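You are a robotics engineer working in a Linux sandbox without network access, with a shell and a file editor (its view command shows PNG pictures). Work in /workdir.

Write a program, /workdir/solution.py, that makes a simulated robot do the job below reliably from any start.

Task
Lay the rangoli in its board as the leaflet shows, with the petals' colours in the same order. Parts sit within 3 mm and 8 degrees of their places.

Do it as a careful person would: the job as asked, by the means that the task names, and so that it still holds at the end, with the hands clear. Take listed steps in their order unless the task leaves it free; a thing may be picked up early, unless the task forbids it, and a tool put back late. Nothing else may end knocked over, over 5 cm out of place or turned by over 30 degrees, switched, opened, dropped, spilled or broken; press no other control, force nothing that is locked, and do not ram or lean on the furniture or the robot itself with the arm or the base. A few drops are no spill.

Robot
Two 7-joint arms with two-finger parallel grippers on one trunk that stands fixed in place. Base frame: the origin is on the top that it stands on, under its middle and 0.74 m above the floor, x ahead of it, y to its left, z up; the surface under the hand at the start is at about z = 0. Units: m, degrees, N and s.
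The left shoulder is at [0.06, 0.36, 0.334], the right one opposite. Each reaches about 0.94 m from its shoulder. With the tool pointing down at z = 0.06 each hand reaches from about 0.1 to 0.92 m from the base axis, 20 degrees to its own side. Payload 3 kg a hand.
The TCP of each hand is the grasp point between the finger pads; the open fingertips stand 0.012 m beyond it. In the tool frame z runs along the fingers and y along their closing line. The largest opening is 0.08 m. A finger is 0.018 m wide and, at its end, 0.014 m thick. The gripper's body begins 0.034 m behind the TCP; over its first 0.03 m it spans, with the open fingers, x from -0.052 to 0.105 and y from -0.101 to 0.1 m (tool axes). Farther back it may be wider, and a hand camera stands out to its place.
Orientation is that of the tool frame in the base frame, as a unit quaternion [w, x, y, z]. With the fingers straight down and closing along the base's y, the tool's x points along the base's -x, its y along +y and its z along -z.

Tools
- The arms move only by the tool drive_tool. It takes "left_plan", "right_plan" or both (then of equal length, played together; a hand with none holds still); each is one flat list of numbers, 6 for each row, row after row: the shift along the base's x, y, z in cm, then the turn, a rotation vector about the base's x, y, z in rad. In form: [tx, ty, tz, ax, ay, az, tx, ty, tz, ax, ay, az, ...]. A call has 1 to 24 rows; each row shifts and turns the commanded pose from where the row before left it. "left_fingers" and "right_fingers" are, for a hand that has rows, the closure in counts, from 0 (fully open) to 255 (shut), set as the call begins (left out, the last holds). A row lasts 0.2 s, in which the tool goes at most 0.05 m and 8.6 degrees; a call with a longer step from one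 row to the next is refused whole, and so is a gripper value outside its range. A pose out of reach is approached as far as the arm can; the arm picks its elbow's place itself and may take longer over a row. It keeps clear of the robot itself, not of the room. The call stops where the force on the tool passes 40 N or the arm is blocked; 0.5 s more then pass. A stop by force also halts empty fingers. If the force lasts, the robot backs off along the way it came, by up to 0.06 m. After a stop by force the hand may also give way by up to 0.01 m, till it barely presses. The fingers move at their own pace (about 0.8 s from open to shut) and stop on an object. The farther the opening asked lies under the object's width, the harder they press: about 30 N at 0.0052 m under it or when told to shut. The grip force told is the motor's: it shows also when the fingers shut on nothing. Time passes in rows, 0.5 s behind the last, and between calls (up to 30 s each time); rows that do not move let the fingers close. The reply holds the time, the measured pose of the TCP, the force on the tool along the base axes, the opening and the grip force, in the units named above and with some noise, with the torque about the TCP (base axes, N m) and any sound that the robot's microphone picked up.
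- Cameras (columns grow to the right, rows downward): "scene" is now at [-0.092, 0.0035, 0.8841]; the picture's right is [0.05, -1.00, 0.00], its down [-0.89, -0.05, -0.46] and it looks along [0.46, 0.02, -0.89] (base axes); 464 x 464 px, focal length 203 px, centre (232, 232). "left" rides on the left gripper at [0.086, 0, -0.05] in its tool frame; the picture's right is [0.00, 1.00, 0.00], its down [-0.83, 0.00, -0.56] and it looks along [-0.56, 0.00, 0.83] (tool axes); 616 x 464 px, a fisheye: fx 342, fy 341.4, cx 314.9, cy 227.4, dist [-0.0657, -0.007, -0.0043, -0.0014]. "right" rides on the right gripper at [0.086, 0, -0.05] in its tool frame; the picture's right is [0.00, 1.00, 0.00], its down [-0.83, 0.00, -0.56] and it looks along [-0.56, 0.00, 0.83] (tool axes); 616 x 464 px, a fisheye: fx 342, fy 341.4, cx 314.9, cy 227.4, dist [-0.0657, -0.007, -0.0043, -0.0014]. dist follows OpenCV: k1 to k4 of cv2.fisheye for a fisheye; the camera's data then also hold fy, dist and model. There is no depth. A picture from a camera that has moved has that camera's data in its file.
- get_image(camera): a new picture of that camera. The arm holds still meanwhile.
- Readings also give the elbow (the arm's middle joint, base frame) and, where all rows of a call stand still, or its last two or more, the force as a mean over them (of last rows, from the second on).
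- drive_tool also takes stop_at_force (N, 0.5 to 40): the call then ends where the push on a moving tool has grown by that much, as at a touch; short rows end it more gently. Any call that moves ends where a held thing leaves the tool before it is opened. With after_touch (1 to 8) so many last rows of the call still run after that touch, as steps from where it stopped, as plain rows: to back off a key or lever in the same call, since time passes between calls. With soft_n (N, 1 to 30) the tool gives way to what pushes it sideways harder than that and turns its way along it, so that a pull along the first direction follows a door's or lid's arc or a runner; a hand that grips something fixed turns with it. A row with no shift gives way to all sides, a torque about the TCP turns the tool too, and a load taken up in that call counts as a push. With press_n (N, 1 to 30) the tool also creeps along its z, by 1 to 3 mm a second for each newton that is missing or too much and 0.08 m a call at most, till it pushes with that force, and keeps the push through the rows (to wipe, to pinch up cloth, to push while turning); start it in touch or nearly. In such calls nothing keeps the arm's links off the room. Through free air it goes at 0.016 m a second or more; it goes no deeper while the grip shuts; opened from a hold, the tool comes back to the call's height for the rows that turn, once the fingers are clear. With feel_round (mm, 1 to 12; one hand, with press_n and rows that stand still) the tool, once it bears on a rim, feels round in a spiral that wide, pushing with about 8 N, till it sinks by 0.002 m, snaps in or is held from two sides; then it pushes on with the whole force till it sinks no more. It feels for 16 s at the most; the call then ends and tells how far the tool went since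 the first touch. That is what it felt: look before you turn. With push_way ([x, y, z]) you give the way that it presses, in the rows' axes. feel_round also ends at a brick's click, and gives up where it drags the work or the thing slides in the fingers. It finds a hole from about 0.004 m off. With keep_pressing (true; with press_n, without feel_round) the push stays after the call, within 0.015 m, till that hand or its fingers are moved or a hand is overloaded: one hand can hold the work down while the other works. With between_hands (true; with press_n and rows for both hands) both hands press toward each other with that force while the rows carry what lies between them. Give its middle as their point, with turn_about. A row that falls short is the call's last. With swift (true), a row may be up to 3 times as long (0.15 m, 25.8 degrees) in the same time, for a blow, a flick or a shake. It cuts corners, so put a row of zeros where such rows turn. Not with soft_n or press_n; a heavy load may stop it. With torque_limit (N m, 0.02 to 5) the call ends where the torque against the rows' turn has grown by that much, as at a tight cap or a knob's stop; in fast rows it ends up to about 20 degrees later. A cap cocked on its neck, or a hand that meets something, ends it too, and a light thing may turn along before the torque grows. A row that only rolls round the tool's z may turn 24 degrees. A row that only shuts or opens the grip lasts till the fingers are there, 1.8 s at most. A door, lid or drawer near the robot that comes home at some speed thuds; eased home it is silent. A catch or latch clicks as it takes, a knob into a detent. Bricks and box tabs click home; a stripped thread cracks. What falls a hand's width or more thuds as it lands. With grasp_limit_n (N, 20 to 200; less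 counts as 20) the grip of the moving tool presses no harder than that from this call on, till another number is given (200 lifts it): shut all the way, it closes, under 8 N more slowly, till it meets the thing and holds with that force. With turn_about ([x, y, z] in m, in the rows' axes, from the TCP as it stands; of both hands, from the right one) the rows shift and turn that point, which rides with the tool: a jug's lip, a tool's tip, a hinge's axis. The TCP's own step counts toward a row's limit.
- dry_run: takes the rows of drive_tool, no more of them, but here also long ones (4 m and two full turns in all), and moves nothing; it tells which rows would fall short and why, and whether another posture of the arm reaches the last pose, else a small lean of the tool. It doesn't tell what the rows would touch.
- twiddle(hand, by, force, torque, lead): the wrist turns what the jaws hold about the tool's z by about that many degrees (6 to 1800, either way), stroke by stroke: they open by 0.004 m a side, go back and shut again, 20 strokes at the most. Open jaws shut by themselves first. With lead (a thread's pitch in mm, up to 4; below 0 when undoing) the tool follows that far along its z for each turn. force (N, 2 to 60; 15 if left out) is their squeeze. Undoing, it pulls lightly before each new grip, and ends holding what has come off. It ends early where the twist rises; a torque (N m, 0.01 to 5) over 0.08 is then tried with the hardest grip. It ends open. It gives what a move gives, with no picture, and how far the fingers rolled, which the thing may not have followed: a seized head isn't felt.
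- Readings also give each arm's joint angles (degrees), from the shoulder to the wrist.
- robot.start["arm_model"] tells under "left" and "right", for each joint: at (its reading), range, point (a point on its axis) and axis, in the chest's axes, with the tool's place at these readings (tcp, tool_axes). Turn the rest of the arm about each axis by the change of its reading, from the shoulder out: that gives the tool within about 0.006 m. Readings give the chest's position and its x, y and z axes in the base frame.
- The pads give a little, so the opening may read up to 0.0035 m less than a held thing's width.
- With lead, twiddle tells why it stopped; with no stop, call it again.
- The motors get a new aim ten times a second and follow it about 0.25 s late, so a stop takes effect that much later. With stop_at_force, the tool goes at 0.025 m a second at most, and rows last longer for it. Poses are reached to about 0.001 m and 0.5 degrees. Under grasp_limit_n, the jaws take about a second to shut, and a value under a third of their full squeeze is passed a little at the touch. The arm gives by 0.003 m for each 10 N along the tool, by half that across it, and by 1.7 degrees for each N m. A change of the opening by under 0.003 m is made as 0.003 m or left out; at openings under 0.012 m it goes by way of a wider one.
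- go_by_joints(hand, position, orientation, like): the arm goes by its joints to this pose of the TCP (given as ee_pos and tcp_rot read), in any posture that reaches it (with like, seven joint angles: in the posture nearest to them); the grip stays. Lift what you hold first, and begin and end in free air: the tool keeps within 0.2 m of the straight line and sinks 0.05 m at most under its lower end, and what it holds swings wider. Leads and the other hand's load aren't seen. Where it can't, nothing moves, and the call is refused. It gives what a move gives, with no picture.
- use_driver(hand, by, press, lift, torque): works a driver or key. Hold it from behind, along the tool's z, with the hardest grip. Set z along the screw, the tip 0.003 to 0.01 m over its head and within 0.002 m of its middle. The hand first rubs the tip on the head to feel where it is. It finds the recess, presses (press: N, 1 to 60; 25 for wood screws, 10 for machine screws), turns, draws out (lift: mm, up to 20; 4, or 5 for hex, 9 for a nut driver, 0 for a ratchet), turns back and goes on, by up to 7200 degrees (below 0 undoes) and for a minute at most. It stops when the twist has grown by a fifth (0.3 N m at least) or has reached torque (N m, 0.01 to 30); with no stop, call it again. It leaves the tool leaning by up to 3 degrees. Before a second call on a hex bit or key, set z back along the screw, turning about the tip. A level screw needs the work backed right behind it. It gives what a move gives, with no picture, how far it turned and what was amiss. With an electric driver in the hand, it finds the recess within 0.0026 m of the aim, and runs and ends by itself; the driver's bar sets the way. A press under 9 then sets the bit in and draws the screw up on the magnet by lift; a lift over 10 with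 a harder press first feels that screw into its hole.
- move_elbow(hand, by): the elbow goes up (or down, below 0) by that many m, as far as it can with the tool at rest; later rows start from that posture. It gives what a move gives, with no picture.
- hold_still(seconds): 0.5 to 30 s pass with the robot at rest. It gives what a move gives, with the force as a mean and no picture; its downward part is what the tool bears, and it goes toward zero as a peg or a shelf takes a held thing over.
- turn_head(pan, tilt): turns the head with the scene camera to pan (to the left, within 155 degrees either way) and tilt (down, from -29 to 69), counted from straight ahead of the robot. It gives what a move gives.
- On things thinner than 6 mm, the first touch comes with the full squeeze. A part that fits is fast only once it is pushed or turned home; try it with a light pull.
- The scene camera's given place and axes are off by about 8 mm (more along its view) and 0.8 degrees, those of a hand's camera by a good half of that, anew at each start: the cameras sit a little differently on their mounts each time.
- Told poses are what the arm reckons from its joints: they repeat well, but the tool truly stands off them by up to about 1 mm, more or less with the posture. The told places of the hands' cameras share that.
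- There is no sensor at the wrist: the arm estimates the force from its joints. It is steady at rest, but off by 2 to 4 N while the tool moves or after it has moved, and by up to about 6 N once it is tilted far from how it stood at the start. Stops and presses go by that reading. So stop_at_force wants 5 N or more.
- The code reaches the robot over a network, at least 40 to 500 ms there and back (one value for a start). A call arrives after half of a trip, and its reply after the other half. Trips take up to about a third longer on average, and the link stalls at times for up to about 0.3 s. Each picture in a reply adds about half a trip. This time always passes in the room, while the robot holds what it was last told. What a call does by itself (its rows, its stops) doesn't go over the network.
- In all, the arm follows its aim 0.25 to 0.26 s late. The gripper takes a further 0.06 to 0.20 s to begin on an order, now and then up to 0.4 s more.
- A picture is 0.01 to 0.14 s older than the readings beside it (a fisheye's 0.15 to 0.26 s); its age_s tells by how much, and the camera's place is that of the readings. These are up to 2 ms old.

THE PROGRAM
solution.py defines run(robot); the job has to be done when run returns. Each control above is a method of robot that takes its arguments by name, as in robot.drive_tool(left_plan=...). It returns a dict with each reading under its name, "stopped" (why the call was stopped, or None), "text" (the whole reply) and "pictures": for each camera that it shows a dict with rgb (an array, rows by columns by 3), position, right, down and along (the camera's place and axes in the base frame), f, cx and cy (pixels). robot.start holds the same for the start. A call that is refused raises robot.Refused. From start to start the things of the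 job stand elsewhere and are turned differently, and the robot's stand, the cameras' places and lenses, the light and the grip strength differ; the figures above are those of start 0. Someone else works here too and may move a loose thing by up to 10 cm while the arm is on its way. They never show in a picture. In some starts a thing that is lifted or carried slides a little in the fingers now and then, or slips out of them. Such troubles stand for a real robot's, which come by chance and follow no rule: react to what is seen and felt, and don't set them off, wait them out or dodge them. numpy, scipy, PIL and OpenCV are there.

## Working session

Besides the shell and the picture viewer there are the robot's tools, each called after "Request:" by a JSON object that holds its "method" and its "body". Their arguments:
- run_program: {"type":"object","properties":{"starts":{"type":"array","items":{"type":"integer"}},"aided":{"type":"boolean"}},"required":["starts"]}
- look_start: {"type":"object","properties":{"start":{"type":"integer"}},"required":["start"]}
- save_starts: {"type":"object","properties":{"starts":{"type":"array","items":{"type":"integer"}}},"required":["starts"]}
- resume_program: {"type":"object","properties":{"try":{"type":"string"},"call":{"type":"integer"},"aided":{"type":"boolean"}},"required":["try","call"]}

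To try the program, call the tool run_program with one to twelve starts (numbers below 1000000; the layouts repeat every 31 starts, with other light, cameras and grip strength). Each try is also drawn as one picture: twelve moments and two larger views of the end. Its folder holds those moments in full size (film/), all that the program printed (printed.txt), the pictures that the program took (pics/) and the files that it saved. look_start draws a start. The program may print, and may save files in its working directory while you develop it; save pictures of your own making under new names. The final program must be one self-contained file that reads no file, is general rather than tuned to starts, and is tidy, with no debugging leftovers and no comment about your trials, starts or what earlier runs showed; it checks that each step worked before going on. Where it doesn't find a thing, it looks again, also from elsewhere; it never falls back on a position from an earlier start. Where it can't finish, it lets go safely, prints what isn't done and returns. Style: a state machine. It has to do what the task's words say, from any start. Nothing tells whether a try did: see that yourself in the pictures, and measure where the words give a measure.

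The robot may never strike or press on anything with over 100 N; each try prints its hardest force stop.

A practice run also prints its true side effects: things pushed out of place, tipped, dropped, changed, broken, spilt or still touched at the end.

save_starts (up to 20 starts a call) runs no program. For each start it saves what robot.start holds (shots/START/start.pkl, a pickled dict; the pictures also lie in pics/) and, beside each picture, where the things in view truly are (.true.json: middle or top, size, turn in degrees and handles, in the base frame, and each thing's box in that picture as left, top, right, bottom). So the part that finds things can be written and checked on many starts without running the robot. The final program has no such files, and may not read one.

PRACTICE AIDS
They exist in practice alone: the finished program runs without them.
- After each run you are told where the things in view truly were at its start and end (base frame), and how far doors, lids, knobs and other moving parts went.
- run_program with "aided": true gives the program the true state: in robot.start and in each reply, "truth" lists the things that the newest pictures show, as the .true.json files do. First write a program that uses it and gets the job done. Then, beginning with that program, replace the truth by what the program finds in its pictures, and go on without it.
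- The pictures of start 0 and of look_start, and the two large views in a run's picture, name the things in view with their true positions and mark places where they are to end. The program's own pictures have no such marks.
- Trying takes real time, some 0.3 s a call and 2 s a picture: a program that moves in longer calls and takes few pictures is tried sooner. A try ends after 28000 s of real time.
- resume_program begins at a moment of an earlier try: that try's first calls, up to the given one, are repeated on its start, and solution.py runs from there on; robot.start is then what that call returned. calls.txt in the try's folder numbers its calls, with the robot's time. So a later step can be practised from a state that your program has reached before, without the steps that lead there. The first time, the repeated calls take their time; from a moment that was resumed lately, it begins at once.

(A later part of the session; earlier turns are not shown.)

View /workdir/pics/a.png

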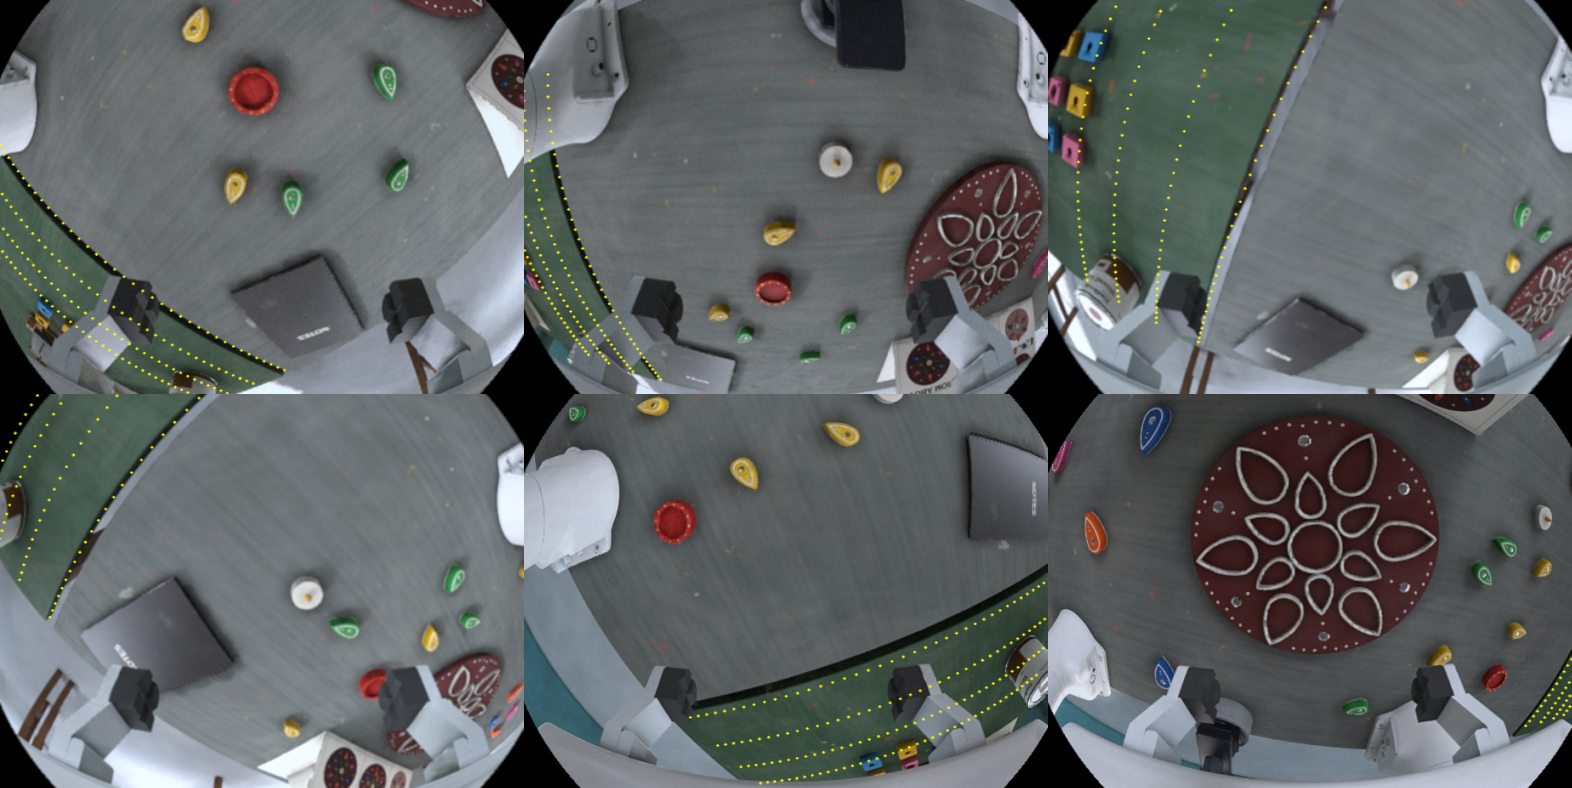

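```bash
cd /workdir && ls && wc -l src/*.py && cat src/a_geometry.py src/b_robot.py src/c_things.py
```

```text
__pycache__
build.sh
dev_ba.py
dev_body.py
dev_common.py
dev_data.py
dev_exp.py
dev_find.py
dev_fit.py
dev_kin.py
dev_log.py
dev_plan.py
dev_ref.py
dev_shape.py
dev_shape2.py
dev_t.py
dev_t2.py
pics
rangoli.py
runs
shots
solution.py
src
start0
  105 src/a_geometry.py
  123 src/b_robot.py
  138 src/c_things.py
   82 src/d_view.py
  321 src/e_planner.py
  182 src/f_board.py
  227 src/g_parts.py
   85 src/h_arms.py
  219 src/i_job.py
 1482 total
"""Lay a rangoli in its board as the leaflet shows.

The job is a state machine (class Job). It finds the board, calibrates the hand
cameras on the board's dots, reads the leaflet, maps the loose parts and then
lays them in the leaflet's order: dish, tea light, small petals, large petals.
Lengths are in metres, angles in degrees, poses are 4 x 4 matrices in the base frame.
"""
import time
from dataclasses import dataclass

import cv2
import numpy as np
from scipy.optimize import least_squares
from scipy.sparse.csgraph import dijkstra
from scipy.spatial.transform import Rotation


# ---------------------------------------------------------------- geometry

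def spin(axis, degrees):
    """Rotation matrices about a coordinate axis."""
    angle = np.radians(np.asarray(degrees, float))
    i, j = (axis + 1) % 3, (axis + 2) % 3
    matrix = np.zeros(angle.shape + (3, 3))
    matrix[..., axis, axis] = 1
    matrix[..., i, i] = matrix[..., j, j] = np.cos(angle)
    matrix[..., j, i] = np.sin(angle)
    matrix[..., i, j] = -np.sin(angle)
    return matrix


def join(place, axes):
    """Poses from places and rotation matrices."""
    shape = np.broadcast_shapes(np.shape(place)[:-1], np.shape(axes)[:-2])
    matrix = np.zeros(shape + (4, 4))
    matrix[..., :3, :3], matrix[..., :3, 3], matrix[..., 3, 3] = axes, place, 1
    return matrix


def pose(x=0.0, y=0.0, z=0.0, yaw=0.0, pitch=0.0, roll=0.0):
    place = np.stack(np.broadcast_arrays(x, y, z), -1)
    return join(place, spin(2, yaw) @ spin(1, pitch) @ spin(0, roll))


def carry(frame, points):
    """Points given in a frame (or in many frames), in the frame's parent."""
    return points @ np.swapaxes(frame[..., :3, :3], -1, -2) + frame[..., None, :3, 3]


def yaw_of(frame):
    return np.degrees(np.arctan2(frame[1, 0], frame[0, 0]))


def lean_of(frame):
    return np.degrees(np.arccos(np.clip(frame[2, 2], -1, 1)))


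def wrap(degrees, period=360.0):
    return (degrees + period / 2) % period - period / 2


def apart(first, second):
    """Distance of two poses as seen from above."""
    return float(np.linalg.norm(first[:2, 3] - second[:2, 3]))


def raised(frame, by):
    return pose(z=by) @ frame


def levelled(frame, z=0.0):
    return pose(frame[0, 3], frame[1, 3], z, yaw_of(frame))


def grid(*axes):
    return np.stack(np.meshgrid(*axes, indexing="ij"), -1).reshape(-1, len(axes))


def circle(radius, z, count):
    angle = np.arange(count) * 2 * np.pi / count
    return np.stack([radius * np.cos(angle), radius * np.sin(angle), np.full(count, z)], -1)


def teardrop(half_length, swell, z, count, power=1.0, shift=0.0):
    """A petal's contour, anticlockwise from its tip, which points along x."""
    t = (np.arange(count) + 0.5) * 2 * np.pi / count
    return np.stack([shift + half_length * np.cos(t), swell * np.sin(t) * np.sin(t / 2) ** power,
                     np.full(count, z)], -1)


def to_posts(points, posts):
    """Distance of points from the nearest upright cylinder (rows of x, y, radius, top)."""
    if not len(posts):
        return np.full(points.shape[:-1], np.inf)
    posts = np.asarray(posts)
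    side = np.hypot(points[..., 0, None] - posts[:, 0], points[..., 1, None] - posts[:, 1]) - posts[:, 2]
    above = points[..., 2, None] - posts[:, 3]
    return np.where((side > 0) & (above > 0), np.hypot(side, above), np.maximum(side, above)).min(-1)


def to_box(points, low, high):
    out = np.maximum(low - points, points - high)
    return np.linalg.norm(np.maximum(out, 0), axis=-1) + np.minimum(out.max(-1), 0)


# ---------------------------------------------------------------- the robot's build

HANDS = ("left", "right")
OTHER = {"left": "right", "right": "left"}
MIRROR = {"left": -1, "right": 1}
SHOULDER = {"left": np.array([0.06, 0.36, 0.334]), "right": np.array([0.06, -0.36, 0.334])}
UPPER_ARM, ELBOW_OFFSET, FOREARM, WRIST_OFFSET, TOOL_LENGTH = 0.316, 0.0825, 0.384, 0.088, 0.207
JOINT_LOW = np.array([-135, -92, -120, 25, -157, -26.5, -202.0])
JOINT_HIGH = np.array([135, 92, 120, 167.5, 157, 172, 112.0])
FULL_OPENING, FINGERTIP, FINGER_HALF_WIDTH = 0.08, 0.0124, 0.009
DOWNWARD = np.diag([-1.0, 1.0, -1.0, 1.0])          # tool axes with the camera on the -x side
CAMERA_ON_TOOL = np.array([0.086, 0.0, -0.05])
SIGHT_LINE = spin(1, -25.0)[:, 2]                   # through the middle of what the fingers leave of its picture
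COLUMN_KEEP_OUT = 0.105                             # the controller keeps hands this far off an arm's column


def beads(link, first, last, radius, count):
    return [(link, *centre, radius) for centre in np.linspace(first, last, count)]


# The body as balls: link number, centre in that link's axes, radius.
LINK_BALLS = np.array(
    beads(0, (0, 0, -0.19), (0, 0, -0.07), 0.058, 4) + beads(0, (0, -0.03, 0), (0, -0.072, 0), 0.058, 2)
    + beads(1, (0, 0.03, 0), (0, 0.072, 0), 0.058, 2) + beads(1, (0, 0, 0.08), (0, 0, 0.2), 0.058, 4)
    + beads(2, (-0.0825, 0, -0.08), (0, 0.03, 0), 0.056, 3) + [(2, 0, 0.058, 0, 0.053)]
    + beads(3, (0, -0.02, 0), (0, -0.058, 0), 0.053, 2) + beads(3, (-0.06, -0.01, 0.05), (-0.0825, 0, 0.11), 0.056, 2)
    + beads(4, (0, 0, -0.23), (0, 0.02, -0.19), 0.055, 2) + beads(4, (0, 0.065, -0.15), (0, 0.085, -0.06), 0.035, 3)
    + beads(4, (0, 0.03, 0), (0, 0.08, 0), 0.05, 2)
    + [(5, 0, -0.005, 0, 0.048)] + beads(5, (-0.088, 0, -0.04), (-0.088, 0, 0.04), 0.047, 3))
PALM_BALLS = np.array(
    [(6, 0, 0, -0.135, 0.046), (6, 0.06, 0, -0.084, 0.012), (6, 0.093, 0, -0.067, 0.024)]
    + beads(6, (0, -0.07, -0.125), (0, 0.07, -0.125), 0.028, 2)
    + beads(6, (0, -0.078, -0.082), (0, 0.078, -0.082), 0.029, 5)
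    + beads(6, (0, -0.083, -0.054), (0, 0.083, -0.054), 0.022, 9)
    + beads(6, (-0.036, 0, -0.058), (-0.036, 0, -0.075), 0.02, 2))
BODY_BALLS = np.vstack([LINK_BALLS, PALM_BALLS])
BALL_LINK, BALL_RADIUS = BODY_BALLS[:, 0].astype(int), BODY_BALLS[:, 4]
FOLDING_PAIRS = np.nonzero(BALL_LINK[None] - np.maximum(BALL_LINK, 1)[:, None] >= 3)
FINGER_BALLS = np.array([(x, y, z, 0.004) for x in (-0.006, 0.006) for y in (0.004, 0.011) for z in (0.0084, -0.001)]
                        + [(0, 0.012, -0.014, 0.01), (0, 0.015, -0.027, 0.012)])


def hand_balls(opening):
    """Palm, camera and fingers in the tool frame: rows of centre and radius."""
    finger = FINGER_BALLS + [0, opening / 2, 0, 0]
    return np.vstack([PALM_BALLS[:, 1:], finger, finger * [1, -1, 1, 1]])


def link_frames(hand, joints):
    """Poses of the seven links; the last is the tool's."""
    joints = np.asarray(joints, float)
    axes = [spin(2, MIRROR[hand] * joints[..., 0])]
    for i in range(1, 7):
        axes.append(axes[-1] @ (spin(1, joints[..., i]) if i % 2 else spin(2, MIRROR[hand] * joints[..., i])))
    shoulder = np.broadcast_to(SHOULDER[hand], joints.shape[:-1] + (3,))
    elbow = shoulder + axes[2] @ [ELBOW_OFFSET, 0, UPPER_ARM]
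    wrist = elbow + axes[3] @ [-ELBOW_OFFSET, 0, FOREARM]
    tool = wrist + axes[5] @ [-WRIST_OFFSET, 0, TOOL_LENGTH]
    return join(np.stack([shoulder, shoulder, elbow, elbow, wrist, wrist, tool], -2), np.stack(axes, -3))


def tool_pose(hand, joints):
    return link_frames(hand, joints)[..., 6, :, :]


def body_centres(hand, joints):
    frames = link_frames(hand, joints)[..., BALL_LINK, :3, :]
    local = BODY_BALLS[:, 1:4] * [1, MIRROR[hand], 1]
    return np.einsum("...nij,nj->...ni", frames[..., :3], local) + frames[..., 3]


def postures(hand, tool):
    """Joint angles that reach a tool pose: closed form, for a sweep of the last joint."""
    side, last = MIRROR[hand], np.arange(JOINT_LOW[6], JOINT_HIGH[6], 1.5)
    x6, y6, z6 = np.moveaxis(tool[:3, :3] @ spin(2, -side * last), -1, 0)
    wrist = tool[:3, 3] - TOOL_LENGTH * z6 + WRIST_OFFSET * x6 - SHOULDER[hand]
    upper, fore = np.hypot(UPPER_ARM, ELBOW_OFFSET), np.hypot(FOREARM, ELBOW_OFFSET)
    found = []
    with np.errstate(invalid="ignore", divide="ignore"):
        q4 = (np.arccos(((wrist ** 2).sum(1) - upper ** 2 - fore ** 2) / (2 * upper * fore))
              + np.arctan2(ELBOW_OFFSET, UPPER_ARM) + np.arctan2(ELBOW_OFFSET, FOREARM))
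        along = ELBOW_OFFSET * np.sin(q4) + FOREARM + UPPER_ARM * np.cos(q4)
        across = ELBOW_OFFSET * (np.cos(q4) - 1) - UPPER_ARM * np.sin(q4)
        a, b = (wrist * z6).sum(1), -(wrist * x6).sum(1)
        for branch in (-1, 1):
            q6 = np.arctan2(b, a) + branch * np.arccos(along / np.hypot(a, b))
            z4 = np.cos(q6)[:, None] * z6 - np.sin(q6)[:, None] * x6
            x4 = (wrist - along[:, None] * z4) / across[:, None]
            y4 = np.cross(z4, x4)
            q5 = np.arctan2(-(y6 * x4).sum(1), (y6 * y4).sum(1))
            z3 = np.cos(q4)[:, None] * z4 - np.sin(q4)[:, None] * x4
            x3 = np.cross(y4, z3)
            for flip in (1, -1):
                found.append(np.degrees(np.stack([
                    side * np.arctan2(flip * z3[:, 1], flip * z3[:, 0]), flip * np.arccos(z3[:, 2]),
                    side * np.arctan2(flip * y4[:, 2], -flip * x3[:, 2]), q4, side * q5,
                    (q6 + np.pi / 2) % (2 * np.pi) - np.pi / 2, np.radians(last)], -1)))
        found = np.vstack(found)
        return found[((found >= JOINT_LOW) & (found <= JOINT_HIGH)).all(1)]


def awkwardness(joints):
    """0 for an upright elbow and a plain wrist; it grows with twist and near the joints' stops."""
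    room = np.minimum(joints - JOINT_LOW, JOINT_HIGH - joints)
    return ((np.clip(1 - room / 14, 0, None) ** 2).sum(-1) * 1.5
            + np.abs(joints[..., 4]) / 60 + np.abs(joints[..., 2]) / 90)


def joint_distance(first, second):
    return np.linalg.norm((first - second) * [1.5, 1.5, 1, 1.2, 0.8, 0.8, 0.5], axis=-1) / 150


def to_trunk(points):
    """Distance from the arms' feet and the head's pole."""
    mirrored = np.concatenate([points[..., :1], np.abs(points[..., 1:2]), points[..., 2:]], -1)
    pole_x = -0.01 - 0.14 * np.clip(points[..., 2] - 0.1, 0, None)
    return np.min([to_posts(mirrored, [(0.06, 0.36, 0.072, 0.06), (0.06, 0.36, 0.06, 0.14), (0, 0, 0.05, 0.07)]),
                   to_box(mirrored, (-0.095, 0.265, 0), (0.06, 0.455, 0.03)),
                   to_box(mirrored, (-0.095, 0.295, 0), (0.05, 0.425, 0.11)),
                   to_box(points, (-0.06, -0.03, 0.07), (0.065, 0.03, 0.115)),
                   np.hypot(points[..., 0] - pole_x, points[..., 1]) - 0.03], 0)


# ---------------------------------------------------------------- the things

BOARD_RADIUS, BOARD_TOP, RIM_TOP = 0.152, 0.017, 0.023
BOARD_DOTS = np.array([(radius * np.cos(angle), radius * np.sin(angle), 0.0187)
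                       for sector in np.radians(np.arange(0, 360, 60))
                       for radius, angle in [(0.102, sector), (0.140, sector)]
                       + [(0.144, sector + 0.1 * step) for step in (-3, -2, -1, 1, 2, 3)]])
DISH_FLOOR, DISH_DOTS = 0.014, circle(0.02315, 0.0205, 12)
LEAFLET_WIDTH, LEAFLET_DEPTH, LEAFLET_HEIGHT, LEAFLET_SLANT = 0.42, 0.193, 0.265, 28.0
MUG_RADIUS, MUG_WITH_HANDLE, MUG_HEIGHT = 0.043, 0.075, 0.081
PAGE = pose(pitch=LEAFLET_SLANT - 90)       # in the leaflet's frame; x runs up the page, y to its left


@dataclass(frozen=True, eq=False)
class Shape:
    """A kind of part. Its frame lies in the middle of its underside, x towards a petal's tip."""
    name: str
    length: float
    width: float
    height: float
    waist: float        # where along x it is widest
    bare: float         # so much of its foot has to stand out of the fingers to go into its place
    posts: tuple        # upright cylinders that make it up: x, radius, top
    ring: float = 0.0   # distance of its pockets from the board's middle

    @property
    def round(self):
        return not self.ring


LARGE = Shape("large petal", 0.067, 0.038, 0.020, -0.011, 0.0075,
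              ((-0.014, 0.0195, 0.022), (0.004, 0.0165, 0.022), (0.024, 0.009, 0.022)), 0.1055)
SMALL = Shape("small petal", 0.042, 0.024, 0.020, -0.007, 0.0075,
              ((-0.009, 0.0123, 0.022), (0.003, 0.0103, 0.022), (0.015, 0.006, 0.022)), 0.0595)
DISH = Shape("lamp dish", 0.052, 0.052, 0.020, 0.0, 0.0075, ((0.0, 0.026, 0.022),))
LIGHT = Shape("tea light", 0.036, 0.036, 0.017, 0.0, 0.0092, ((0.0, 0.0185, 0.018), (0.0, 0.006, 0.035)))
LAYING_ORDER = (DISH, LIGHT, SMALL, LARGE)


@dataclass(eq=False)
class Part:
    shape: Shape
    colour: str
    frame: np.ndarray
    seen_from: float = 1.0      # distance of the camera that placed it

    def __str__(self):
        return f"{self.colour} {self.shape.name}"

    def posts(self):
        x, radius, top = np.array(self.shape.posts).T
        centres = carry(self.frame, np.stack([x, 0 * x, top], -1))
        return np.column_stack([centres[:, :2], radius, centres[:, 2]])

    def balls(self):
        """Its lower half as balls in its own frame."""
        return np.array([(x, 0, radius, radius) for x, radius, _ in self.shape.posts])


@dataclass(eq=False)
class Slot:
    shape: Shape
    colour: str
    on_board: np.ndarray
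    tries: int = 0

    def __str__(self):
        where = "in the middle" if self.shape.round else f"at {yaw_of(self.on_board):.0f} degrees"
        return f"{self.colour} {self.shape.name} {where}"

    def takes(self, part):
        return (part.shape, part.colour) == (self.shape, self.colour)

    def holds(self, part, board):
        """Whether the part lies in this slot, and all the way down."""
        off = np.linalg.inv(board @ self.on_board) @ part.frame
        x, y, z = (off @ pose(z=0.01))[:3, 3] - [0, 0, 0.01]
        return (self.takes(part) and np.hypot(x, y) < 0.0026 and z < 0.002 and lean_of(off) < 4.5
                and (self.shape.round or abs(yaw_of(off)) < 7))


class World:
    """What is known to stand on the table, and how far balls keep clear of it."""

    def __init__(self):
        self.board = None
        self.leaflet = None         # middle of its front foot; x runs to its back
        self.parts = []
        self.mug = None
        self.unknown_below = LEAFLET_HEIGHT + 0.02

    def foot_height(self, place, shape):
        """How high a part's underside lies if it stands at this place."""
        from_middle = np.linalg.norm(place[:2] - self.board[:2, 3])
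        if from_middle > BOARD_RADIUS:
            return 0.0
        return BOARD_TOP + DISH_FLOOR * (shape is LIGHT and from_middle < DISH.width / 2)

    def to_leaflet(self, points):
        x, y, z = np.moveaxis((points - self.leaflet[:3, 3]) @ self.leaflet[:3, :3], -1, 0)
        face = np.max([x * PAGE[0, 2] + z * PAGE[2, 2], x - LEAFLET_DEPTH, z - LEAFLET_HEIGHT], 0)
        edge = np.abs(y) - LEAFLET_WIDTH / 2
        return np.where((face > 0) & (edge > 0), np.hypot(face, edge), np.maximum(face, edge))

    def to_tall(self, points):
        distance = to_posts(points, [] if self.mug is None else [(*self.mug[:2], MUG_WITH_HANDLE, MUG_HEIGHT)])
        return distance if self.leaflet is None else np.minimum(distance, self.to_leaflet(points))

    def to_low(self, points, without=()):
        posts = [post for part in self.parts if part not in without for post in part.posts()]
        if self.board is not None:
            posts.append((*self.board[:2, 3], BOARD_RADIUS, RIM_TOP))
        return np.minimum(to_posts(points, posts), points[..., 2] - self.unknown_below)

    def hand_gap(self, tool, balls, without=()):
        """Clearance of the hand at tool poses; below 0 it is too near to something."""
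        centres, radius = carry(tool, balls[:, :3]), balls[:, 3]
        columns = np.hypot(centres[..., 0] - SHOULDER["left"][0], np.abs(centres[..., 1]) - SHOULDER["left"][1])
        pole = np.hypot(centres[..., 0], centres[..., 1]) - 0.038
        kept_out = np.minimum(np.minimum(columns - COLUMN_KEEP_OUT, pole), to_trunk(centres) - 0.004)
        margin = np.where(radius > 0.015, 0.003, 0.001)
        gap = np.min([self.to_low(centres, without) - margin, self.to_tall(centres) - 0.008, kept_out], 0)
        return (gap - radius).min(-1)

    def arm_gap(self, hand, joints, other_joints):
        """Clearance of an arm's links from the things, the trunk, each other and the other arm."""
        centres = body_centres(hand, joints)
        first, second = FOLDING_PAIRS
        folded = (np.linalg.norm(centres[..., first, :] - centres[..., second, :], axis=-1)
                  - BALL_RADIUS[first] - BALL_RADIUS[second]).min(-1)
        outer, radius = centres[..., BALL_LINK >= 2, :], BALL_RADIUS[BALL_LINK >= 2]
        other = body_centres(OTHER[hand], other_joints)
        to_other = (np.linalg.norm(outer[..., None, :] - other, axis=-1) - BALL_RADIUS).min(-1) - 0.03
        things = np.minimum(self.to_tall(outer) - 0.02, outer[..., 2] - self.unknown_below - 0.07)
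        things = np.where(BALL_LINK[BALL_LINK >= 2] < 6, things, np.inf)
        return np.minimum(folded - 0.005, (np.min([things, to_other, to_trunk(outer)], 0) - radius).min(-1))
```

```bash
cd /workdir && cat src/d_view.py src/e_planner.py
```

```text
# ---------------------------------------------------------------- pictures

class View:
    """A picture with its camera. For a hand camera, `clear` leaves out the hand and the dark corners."""

    def __init__(self, picture, hand=None, tool=None, opening=FULL_OPENING):
        u, _, v = np.linalg.svd(np.array([picture[axis] for axis in ("right", "down", "along")], float).T)
        self.told = join(np.array(picture["position"], float), u @ v)
        self.focal = np.array([picture["f"], picture.get("fy", picture["f"])])
        self.centre = np.array([picture["cx"], picture["cy"]])
        self.distortion = np.array(picture["dist"], float) if picture.get("model") == "fisheye" else None
        self.raw = np.asarray(picture["rgb"], np.float32)
        self.hand, self.tool, self.opening = hand, tool, opening
        self.correct(np.eye(4), 1)

    def correct(self, mount_error, gains):
        """Applies what is known of the camera's seat on its mount and of its colour cast."""
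        self.frame, self.rgb, self.paints = self.told @ mount_error, self.raw * np.float32(gains), {}
        self.clear = np.full(self.rgb.shape[:2], self.hand is None, np.uint8)
        if self.hand:
            cv2.circle(self.clear, self.centre.round().astype(int), int(0.9 * self.focal[0]), 1, -1)
            self.clear[:4] = self.clear[-4:] = 0
            balls = hand_balls(self.opening)
            balls = balls[(np.abs(balls[:, 0]) < 0.02) & (balls[:, 2] > -0.06)]
            centres = carry(self.tool, balls[:, :3])
            for pixel, radius in zip(self.project(centres), (balls[:, 3] + 0.003) * self.scale(centres)):
                cv2.circle(self.clear, pixel.round().astype(int), int(radius), 0, -1)
        return self

    def paint(self, colour):
        if colour not in self.paints:
            self.paints[colour] = cv2.GaussianBlur(np.maximum(paint(self.rgb, colour), 0), (0, 0), 0.6)
        return self.paints[colour]

    @property
    def place(self):
        return self.frame[:3, 3]

    def scale(self, points):
        """Pixels for a metre at these points."""
        return self.focal[0] / np.linalg.norm(points - self.place, axis=-1)

    def project(self, points, frame=None):
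        frame = self.frame if frame is None else frame
        local = (points - frame[:3, 3]) @ frame[:3, :3]
        if self.distortion is None:
            return self.centre + self.focal * local[..., :2] / np.maximum(local[..., 2:], 1e-3)
        off_axis = np.hypot(local[..., :1], local[..., 1:2]) + 1e-9
        angle = np.minimum(np.arctan2(off_axis, local[..., 2:]), 1.4)
        bent = angle * np.polyval([*self.distortion[::-1], 1], angle ** 2)
        return self.centre + self.focal * local[..., :2] * bent / off_axis

    def ground(self, pixels, height):
        """Where the rays of pixels come down to a height."""
        flat = (np.reshape(pixels, (-1, 1, 2)) - self.centre) / self.focal
        if self.distortion is not None:
            flat = cv2.fisheye.undistortPoints(flat, np.eye(3), self.distortion)
        rays = np.column_stack([flat[:, 0], np.ones(len(flat))]) @ self.frame[:3, :3].T
        return self.place + rays * (height - self.place[2]) / np.minimum(rays[:, 2:], -1e-3)

    def sample(self, image, points, frame=None):
        return read_pixels(image, self.project(points, frame))

    def sees(self, points, world, frame=None):
        """Whether points lie in the clear part of the picture, with nothing known in between."""
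        place = (self.frame if frame is None else frame)[:3, 3]
        between = points[..., None, :] + np.linspace(0, 0.8, 9)[:, None] * (place - points)[..., None, :]
        columns = [(*shoulder[:2], 0.07, 0.42) for shoulder in SHOULDER.values()]
        gap = np.minimum(to_trunk(between), to_posts(between, columns))
        if world.leaflet is not None:
            gap = np.minimum(gap, world.to_leaflet(between))
        return (self.sample(self.clear, points, frame) > 0) & (gap.min(-1) > 0.003)


def read_pixels(image, pixels):
    """Interpolated values of an image at pixels of any shape; 0 outside it."""
    flat = pixels.reshape(-1, 2).astype(np.float32)
    padded = np.vstack([flat, np.zeros((1000 - len(flat) % 1000, 2), np.float32)]).reshape(-1, 1000, 2)
    values = cv2.remap(image, padded, None, cv2.INTER_LINEAR).reshape(-1, *image.shape[2:])
    return values[:len(flat)].reshape(pixels.shape[:-1] + image.shape[2:])


# ---------------------------------------------------------------- planning

CARRY_HEIGHT = 0.10         # of the tool, over the table and over the board
LOOK_ABOVE = 0.05           # the last look at a part is taken this far above its grip
TRAVEL_GAP = 0.012          # kept on top of the margins while the arm goes by its joints
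PARKED = np.array([28.0, -22.0, -82.0, 112.0, -22.0, 70.0, -45.0])


@dataclass(eq=False)
class Grip:
    on_part: np.ndarray     # the tool in the part's frame
    width: float
    cost: float


@dataclass(eq=False)
class Reach:
    """A tool pose at the table, with the postures that stand above it and can go down to it."""
    grip: Grip
    tool: np.ndarray
    top: np.ndarray
    opening: float
    joints: np.ndarray
    costs: np.ndarray


@dataclass(eq=False)
class Errand:
    """A part, the hand and grip that take it, and where it goes: a slot or a free spot."""
    part: Part
    hand: str
    pick: Reach
    pick_joints: np.ndarray
    goal: np.ndarray
    slot: Slot
    cost: float


def grip_at(shape, x, yaw, tilt, bare, width, cost):
    drop = FINGERTIP * np.cos(np.radians(tilt)) + FINGER_HALF_WIDTH * abs(np.sin(np.radians(tilt)))
    place = pose(x=x, z=bare + drop * (1 - 0.004 * abs(tilt) * (shape is not LIGHT)))
    return Grip(place @ pose(yaw=yaw, pitch=tilt) @ DOWNWARD, width, cost + abs(tilt) / 9)


def laying_grips(shape):
    """Groups of grips that serve to lay a part; a round part may change its grip within a group."""
    if shape.round:
        return [[grip_at(shape, 0, yaw, tilt, shape.bare, shape.width, 0) for yaw in range(0, 360, 15)]
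                for tilt in ((0,) if shape is LIGHT else (0, 15, -15))]
    return [[grip_at(shape, shape.waist + 0.002, yaw, tilt, shape.bare, shape.width, 0)]
            for tilt in (0, 15, -15) for yaw in (0, 180)]


def shifting_grips(shape):
    """Groups of grips that serve to move a part out of a tight place."""
    groups = []
    for tilt in (0, -15, 15, -28, 30, 45):
        for offset in (0, -0.005, 0.005):
            cost = abs(offset) * 200
            if shape.round:
                grips = [grip_at(shape, 0, yaw, tilt, 0.005, shape.width, cost) for yaw in range(0, 360, 10)]
                for grip in grips:
                    grip.on_part[:2, 3] += offset * np.array([grip.on_part[1, 1], -grip.on_part[0, 1]])
                groups.append(grips)
                continue
            for flip in (0, 180):
                groups += [[grip_at(shape, shape.waist + offset, flip + skew, tilt, 0.005, shape.width + 0.002,
                                    cost + abs(skew) / 10)] for skew in (0, -12, 12, -24, 24)]
                if not offset:
                    groups += [[grip_at(shape, 0, flip + 90 + skew, tilt, 0.005, shape.length, 2.5 + abs(skew) / 5)]
                               for skew in (0, -10, 10)]
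    return sorted(groups, key=lambda group: group[0].cost)


class Planner:
    def __init__(self, world, joints_of):
        self.world = world
        self.joints_of = joints_of
        self.failed = []            # hand, tool pose and posture that the robot could not take
        self.random = np.random.default_rng(0)

    def free_postures(self, hand, tool, other_joints=PARKED):
        joints = postures(hand, tool)
        for failed_hand, failed_tool, failed_joints in self.failed:
            if failed_hand == hand and apart(failed_tool, tool) < 0.01 and np.abs(failed_tool - tool)[:3, :3].max() < 0.1:
                joints = joints[joint_distance(joints, failed_joints) > 0.4]
        joints = joints[np.argsort(awkwardness(joints))[:60]]
        return joints[self.world.arm_gap(hand, joints, other_joints) > 0]

    def reach(self, hand, grip, tool, above, plays, without):
        """How the hand gets down to a tool pose, with the first finger play that has room; or None."""
        if np.linalg.norm(tool[:2, 3] - SHOULDER[hand][:2]) > 0.93:
            return None
        column = np.array([tool, raised(tool, 0.012), raised(tool, above - 0.02)])
        for play in plays:
            opening = min(grip.width + 2 * play, FULL_OPENING)
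            gap = self.world.hand_gap(column, hand_balls(opening), without).min()
            if gap >= 0:
                break
        else:
            return None
        low = self.free_postures(hand, tool)
        if not len(low):
            return None
        aside = np.vstack([np.zeros(3), circle(TRAVEL_GAP + 0.001, 0, 12)])
        tops = pose(*aside.T) @ raised(tool, above)
        top = tops[np.minimum(self.world.hand_gap(tops, hand_balls(opening), without), TRAVEL_GAP).argmax()]
        high = self.free_postures(hand, top)
        if not len(high):
            return None
        step = joint_distance(high[:, None], low[None])
        costs = awkwardness(high) + (awkwardness(low) + 4 * step + 1e3 * (step > 0.3)).min(1)
        best = np.argsort(costs)[:8]
        best = best[costs[best] < 1e3]
        tight = 150 * (plays[0] - play)
        return Reach(grip, tool, top, opening, high[best], costs[best] / 2 + tight) if len(best) else None

    def pick_reach(self, hand, part, grip, without=()):
        return self.reach(hand, grip, part.frame @ grip.on_part, LOOK_ABOVE, (0.009, 0.006, 0.004, 0.0025),
                          (part, *without))

    def place_reach(self, hand, part, grip, goal):
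        tool = goal @ grip.on_part
        beneath = [other for other in self.world.parts if other.shape is DISH and apart(other.frame, goal) < 0.01]
        return self.reach(hand, grip, tool, self.hover_above(part, tool), (0.004, 0.002), (part, *beneath))

    @staticmethod
    def hover_above(part, tool):
        return max(CARRY_HEIGHT - tool[2, 3], 0.06)

    def errands(self, part, hand, groups, goals):
        """For each group of grips and each goal (pose, slot), the cheapest errand if there is one."""
        for group in groups:
            picks = [reach for grip in group if (reach := self.pick_reach(hand, part, grip))]
            if not picks:
                continue
            for goal, slot in goals:
                best = None
                for place in filter(None, (self.place_reach(hand, part, grip, goal) for grip in group)):
                    for pick in picks:
                        costs = (pick.costs + 0.3 * joint_distance(pick.joints, self.joints_of(hand))
                                 + (place.costs + joint_distance(pick.joints[:, None], place.joints[None])).min(1))
                        if best is None or costs.min() + pick.grip.cost < best.cost:
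                            best = Errand(part, hand, pick, pick.joints[costs.argmin()], goal, slot,
                                          costs.min() + pick.grip.cost)
                if best:
                    yield best

    def laying(self, part, slots, working_hand):
        """The best errand that takes the part straight to one of the slots, or None."""
        goals = [(self.world.board @ slot.on_board, slot) for slot in slots if slot.takes(part)]
        best = None
        for group in laying_grips(part.shape):
            for hand in HANDS:
                change = 0.8 * (hand != working_hand)
                if best is None or best.cost > group[0].cost + change:
                    for errand in self.errands(part, hand, [group], goals):
                        errand.cost += change
                        if best is None or errand.cost < best.cost:
                            best = errand
        return best

    def shifting(self, part, slots, spots):
        """An errand that takes the part to a free spot from which it can be laid, or None."""
        verdicts = {}

        def can_be_laid(goal):
            key = goal.round(3).tobytes()
            if key not in verdicts:
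                frame, part.frame = part.frame, goal
                verdicts[key] = not slots or self.laying(part, slots, None) is not None
                part.frame = frame
            return verdicts[key]

        layers = [hand for hand in HANDS if any(
            self.place_reach(hand, part, grip, self.world.board @ slot.on_board)
            for slot in slots if slot.takes(part) for group in laying_grips(part.shape) for grip in group)]
        if slots and not layers:
            return None
        options = []
        for group in shifting_grips(part.shape):
            if options and min(errand.cost for errand in options) < group[0].cost + 3:
                break
            for hand in HANDS:
                if not any(self.pick_reach(hand, part, grip) for grip in group):
                    continue
                for spot in self.spots_for(part, spots, hand, layers or [hand]):
                    turns = (0,) if part.shape.round else (0, 45, -45, 90, -90)
                    goals = [(pose(*spot, yaw=yaw_of(part.frame) + turn), None) for turn in turns]
                    errands = sorted(self.errands(part, hand, [group], goals), key=lambda errand: errand.cost)
                    errand = next((errand for errand in errands if can_be_laid(errand.goal)), None)
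                    if errand:
                        options.append(errand)
                        break
        return min(options, key=lambda errand: errand.cost, default=None)

    def spots_for(self, part, spots, hand, next_hands):
        """A few bare spots with room for the fingers, near the part and at an easy distance from the arms."""
        points = np.column_stack([spots, np.full(len(spots), 0.012)])
        posts = [post for other in self.world.parts if other is not part for post in other.posts()]
        posts.append((*self.world.board[:2, 3], BOARD_RADIUS - 0.005, 1))
        room = np.minimum(to_posts(points, posts), self.world.to_tall(points) - 0.06)
        to_arm = {name: np.linalg.norm(spots - SHOULDER[name][:2], axis=1) for name in HANDS}
        strain = {name: 4 * np.clip(np.abs(to_arm[name] - 0.52) - 0.17, 0, None) for name in HANDS}
        cost = (np.linalg.norm(spots - part.frame[:2, 3], axis=1) + 8 * np.clip(0.075 - room, 0, None)
                + strain[hand] + 2 * np.min([strain[name] for name in next_hands], 0)
                + 6 * np.clip(0.27 - np.minimum(*to_arm.values()), 0, None))
        usable = (room > part.shape.length / 2 + 0.018) & (to_trunk(points) > 0.14)
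        chosen = []
        for spot in spots[usable][np.argsort(cost[usable])]:
            if len(chosen) < 5 and all(np.linalg.norm(spot - other) > 0.08 for other in chosen):
                chosen.append(spot)
        return chosen

    def viewpoint(self, hand, target, distance, yaws, tilts):
        """The best posture whose camera has the target in the clear middle of its picture, or None."""
        best, best_cost = None, np.inf
        for rank, tilt in enumerate(tilts):
            for yaw in yaws:
                tool = pose(*target, yaw=yaw, pitch=tilt) @ DOWNWARD @ pose(*-(CAMERA_ON_TOOL + distance * SIGHT_LINE))
                if self.world.hand_gap(tool, hand_balls(FULL_OPENING)) > 0.02:
                    joints = self.free_postures(hand, tool)
                    costs = awkwardness(joints) + joint_distance(joints, self.joints_of(hand)) + 0.4 * rank
                    if len(joints) and costs.min() < best_cost:
                        best, best_cost = joints[costs.argmin()], costs.min()
        return best

    def lookouts(self, hand, height):
        """Easy postures all round an arm's column from which its camera looks down."""
        found = []
        for azimuth, radius in grid(np.arange(-110, 111, 22), (0.3, 0.42, 0.56)):
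            for yaw, tilt in ((180, 25), (180, 0), (0, 0), (90, 10), (-90, 10)):
                tool = (pose(*SHOULDER[hand][:2], yaw=azimuth) @ pose(x=radius, z=height, yaw=yaw, pitch=tilt)
                        @ DOWNWARD @ pose(*-CAMERA_ON_TOOL))
                if tool[0, 3] > -0.05 and abs(tool[1, 3]) < 0.8 and self.world.hand_gap(tool, hand_balls(FULL_OPENING)) > 0.02:
                    found += [joints for joints in self.free_postures(hand, tool)[:1] if awkwardness(joints) < 1.2]
        return found

    def route(self, hand, goal, opening, load=None, without=()):
        """Postures from the present one to the goal, with free straight ways in joint space between them.

        load: balls of a held part in the tool frame. It is carried low and level where that can be done.
        """
        start, other = self.joints_of(hand), self.joints_of(OTHER[hand])
        balls = hand_balls(opening) if load is None else np.vstack([hand_balls(opening), load])
        ends = tool_pose(hand, np.array([start, goal]))

        def slack(joints):
            return np.stack([self.world.arm_gap(hand, joints, other),
                             self.world.hand_gap(tool_pose(hand, joints), balls, without) - TRAVEL_GAP], -1)

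        allowed = np.minimum(slack(np.array([start, goal])).min(0) - 0.001, 0)

        def free(joints):
            return (slack(joints) >= allowed).all(-1)

        def way(first, second):
            return np.linspace(first, second, int(np.abs(second - first).max() / 2) + 3)

        direct = way(start, goal)
        if free(direct).all() and (load is None or tool_pose(hand, direct)[:, 2, 3].max() < ends[:, 2, 3].max() + 0.04):
            return [goal]
        for spread in (0, 18, 40):
            nodes = self.waypoints(hand, start, goal, spread)
            nodes = np.vstack([start, goal, nodes[free(nodes)]])
            lengths = joint_distance(nodes[:, None], nodes[None])
            costs = lengths + 0.1
            if load is not None:
                tool = tool_pose(hand, nodes)
                burden = 8 * np.clip(tool[:, 2, 3] - CARRY_HEIGHT, 0, None) + 3 * (1 + tool[:, 2, 2])
                costs += lengths * (burden[:, None] + burden[None] + lengths)
            path = self.shortest_path(nodes, costs, lambda i, j: (slack(way(nodes[i], nodes[j])) - allowed).min(-1))
            if path:
                return list(nodes[path[1:]])
        return None

    @staticmethod
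    def shortest_path(nodes, costs, slack_along):
        """From node 0 to node 1. Ways are tried only when they lie on the best path that is left."""
        checked, spans = set(), nodes[None] - nodes[:, None]
        for _ in range(200):
            before = dijkstra(costs, indices=1, return_predecessors=True)[1]
            if before[0] < 0:
                break
            path = [0]
            while path[-1] != 1:
                path.append(before[path[-1]])
            for i, j in zip(path, path[1:]):
                slack = np.zeros(1) if (i, j) in checked else slack_along(i, j)
                if slack.min() < 0:
                    blocked = (nodes[i] + spans[i, j] * slack.argmin() / (len(slack) - 1) - nodes)[:, None]
                    share = np.clip((blocked * spans).sum(-1) / ((spans ** 2).sum(-1) + 1e-9), 0, 1)
                    costs[joint_distance(share[..., None] * spans, blocked) < -0.7 * slack.min()] = 0
                    costs[i, j] = costs[j, i] = 0
                    break
                checked.add((i, j))
            else:
                return path
        return None

    def waypoints(self, hand, start, goal, spread):
        """Postures near the straight way between two others: swung round the column, raised, or scattered."""
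        column = SHOULDER[hand][:2]
        ends = tool_pose(hand, np.array([start, goal]))[:, :3, 3]
        offsets = ends[:, :2] - column
        polar = np.column_stack([np.linalg.norm(offsets, axis=1), np.arctan2(offsets[:, 1], offsets[:, 0]), ends[:, 2]])
        nodes = []
        for share in np.linspace(0, 1, 7):
            between = start + share * (goal - start)
            tool = tool_pose(hand, between)
            radius, azimuth, height = polar[0] + share * (polar[1] - polar[0])
            for out, up in grid((0, -0.1, 0.05, 0.15), (0, 0.04, 0.12, 0.28)):
                tool[:3, 3] = *(column + (radius + out) * np.array([np.cos(azimuth), np.sin(azimuth)])), height + up
                joints = postures(hand, tool)
                if len(joints):
                    nodes.append(joints[joint_distance(joints, between).argmin()])
        if spread:
            nodes += list(np.linspace(start, goal, 250) + self.random.normal(0, spread, (250, 7)))
        return np.clip(np.reshape(nodes, (-1, 7)), JOINT_LOW, JOINT_HIGH)
```

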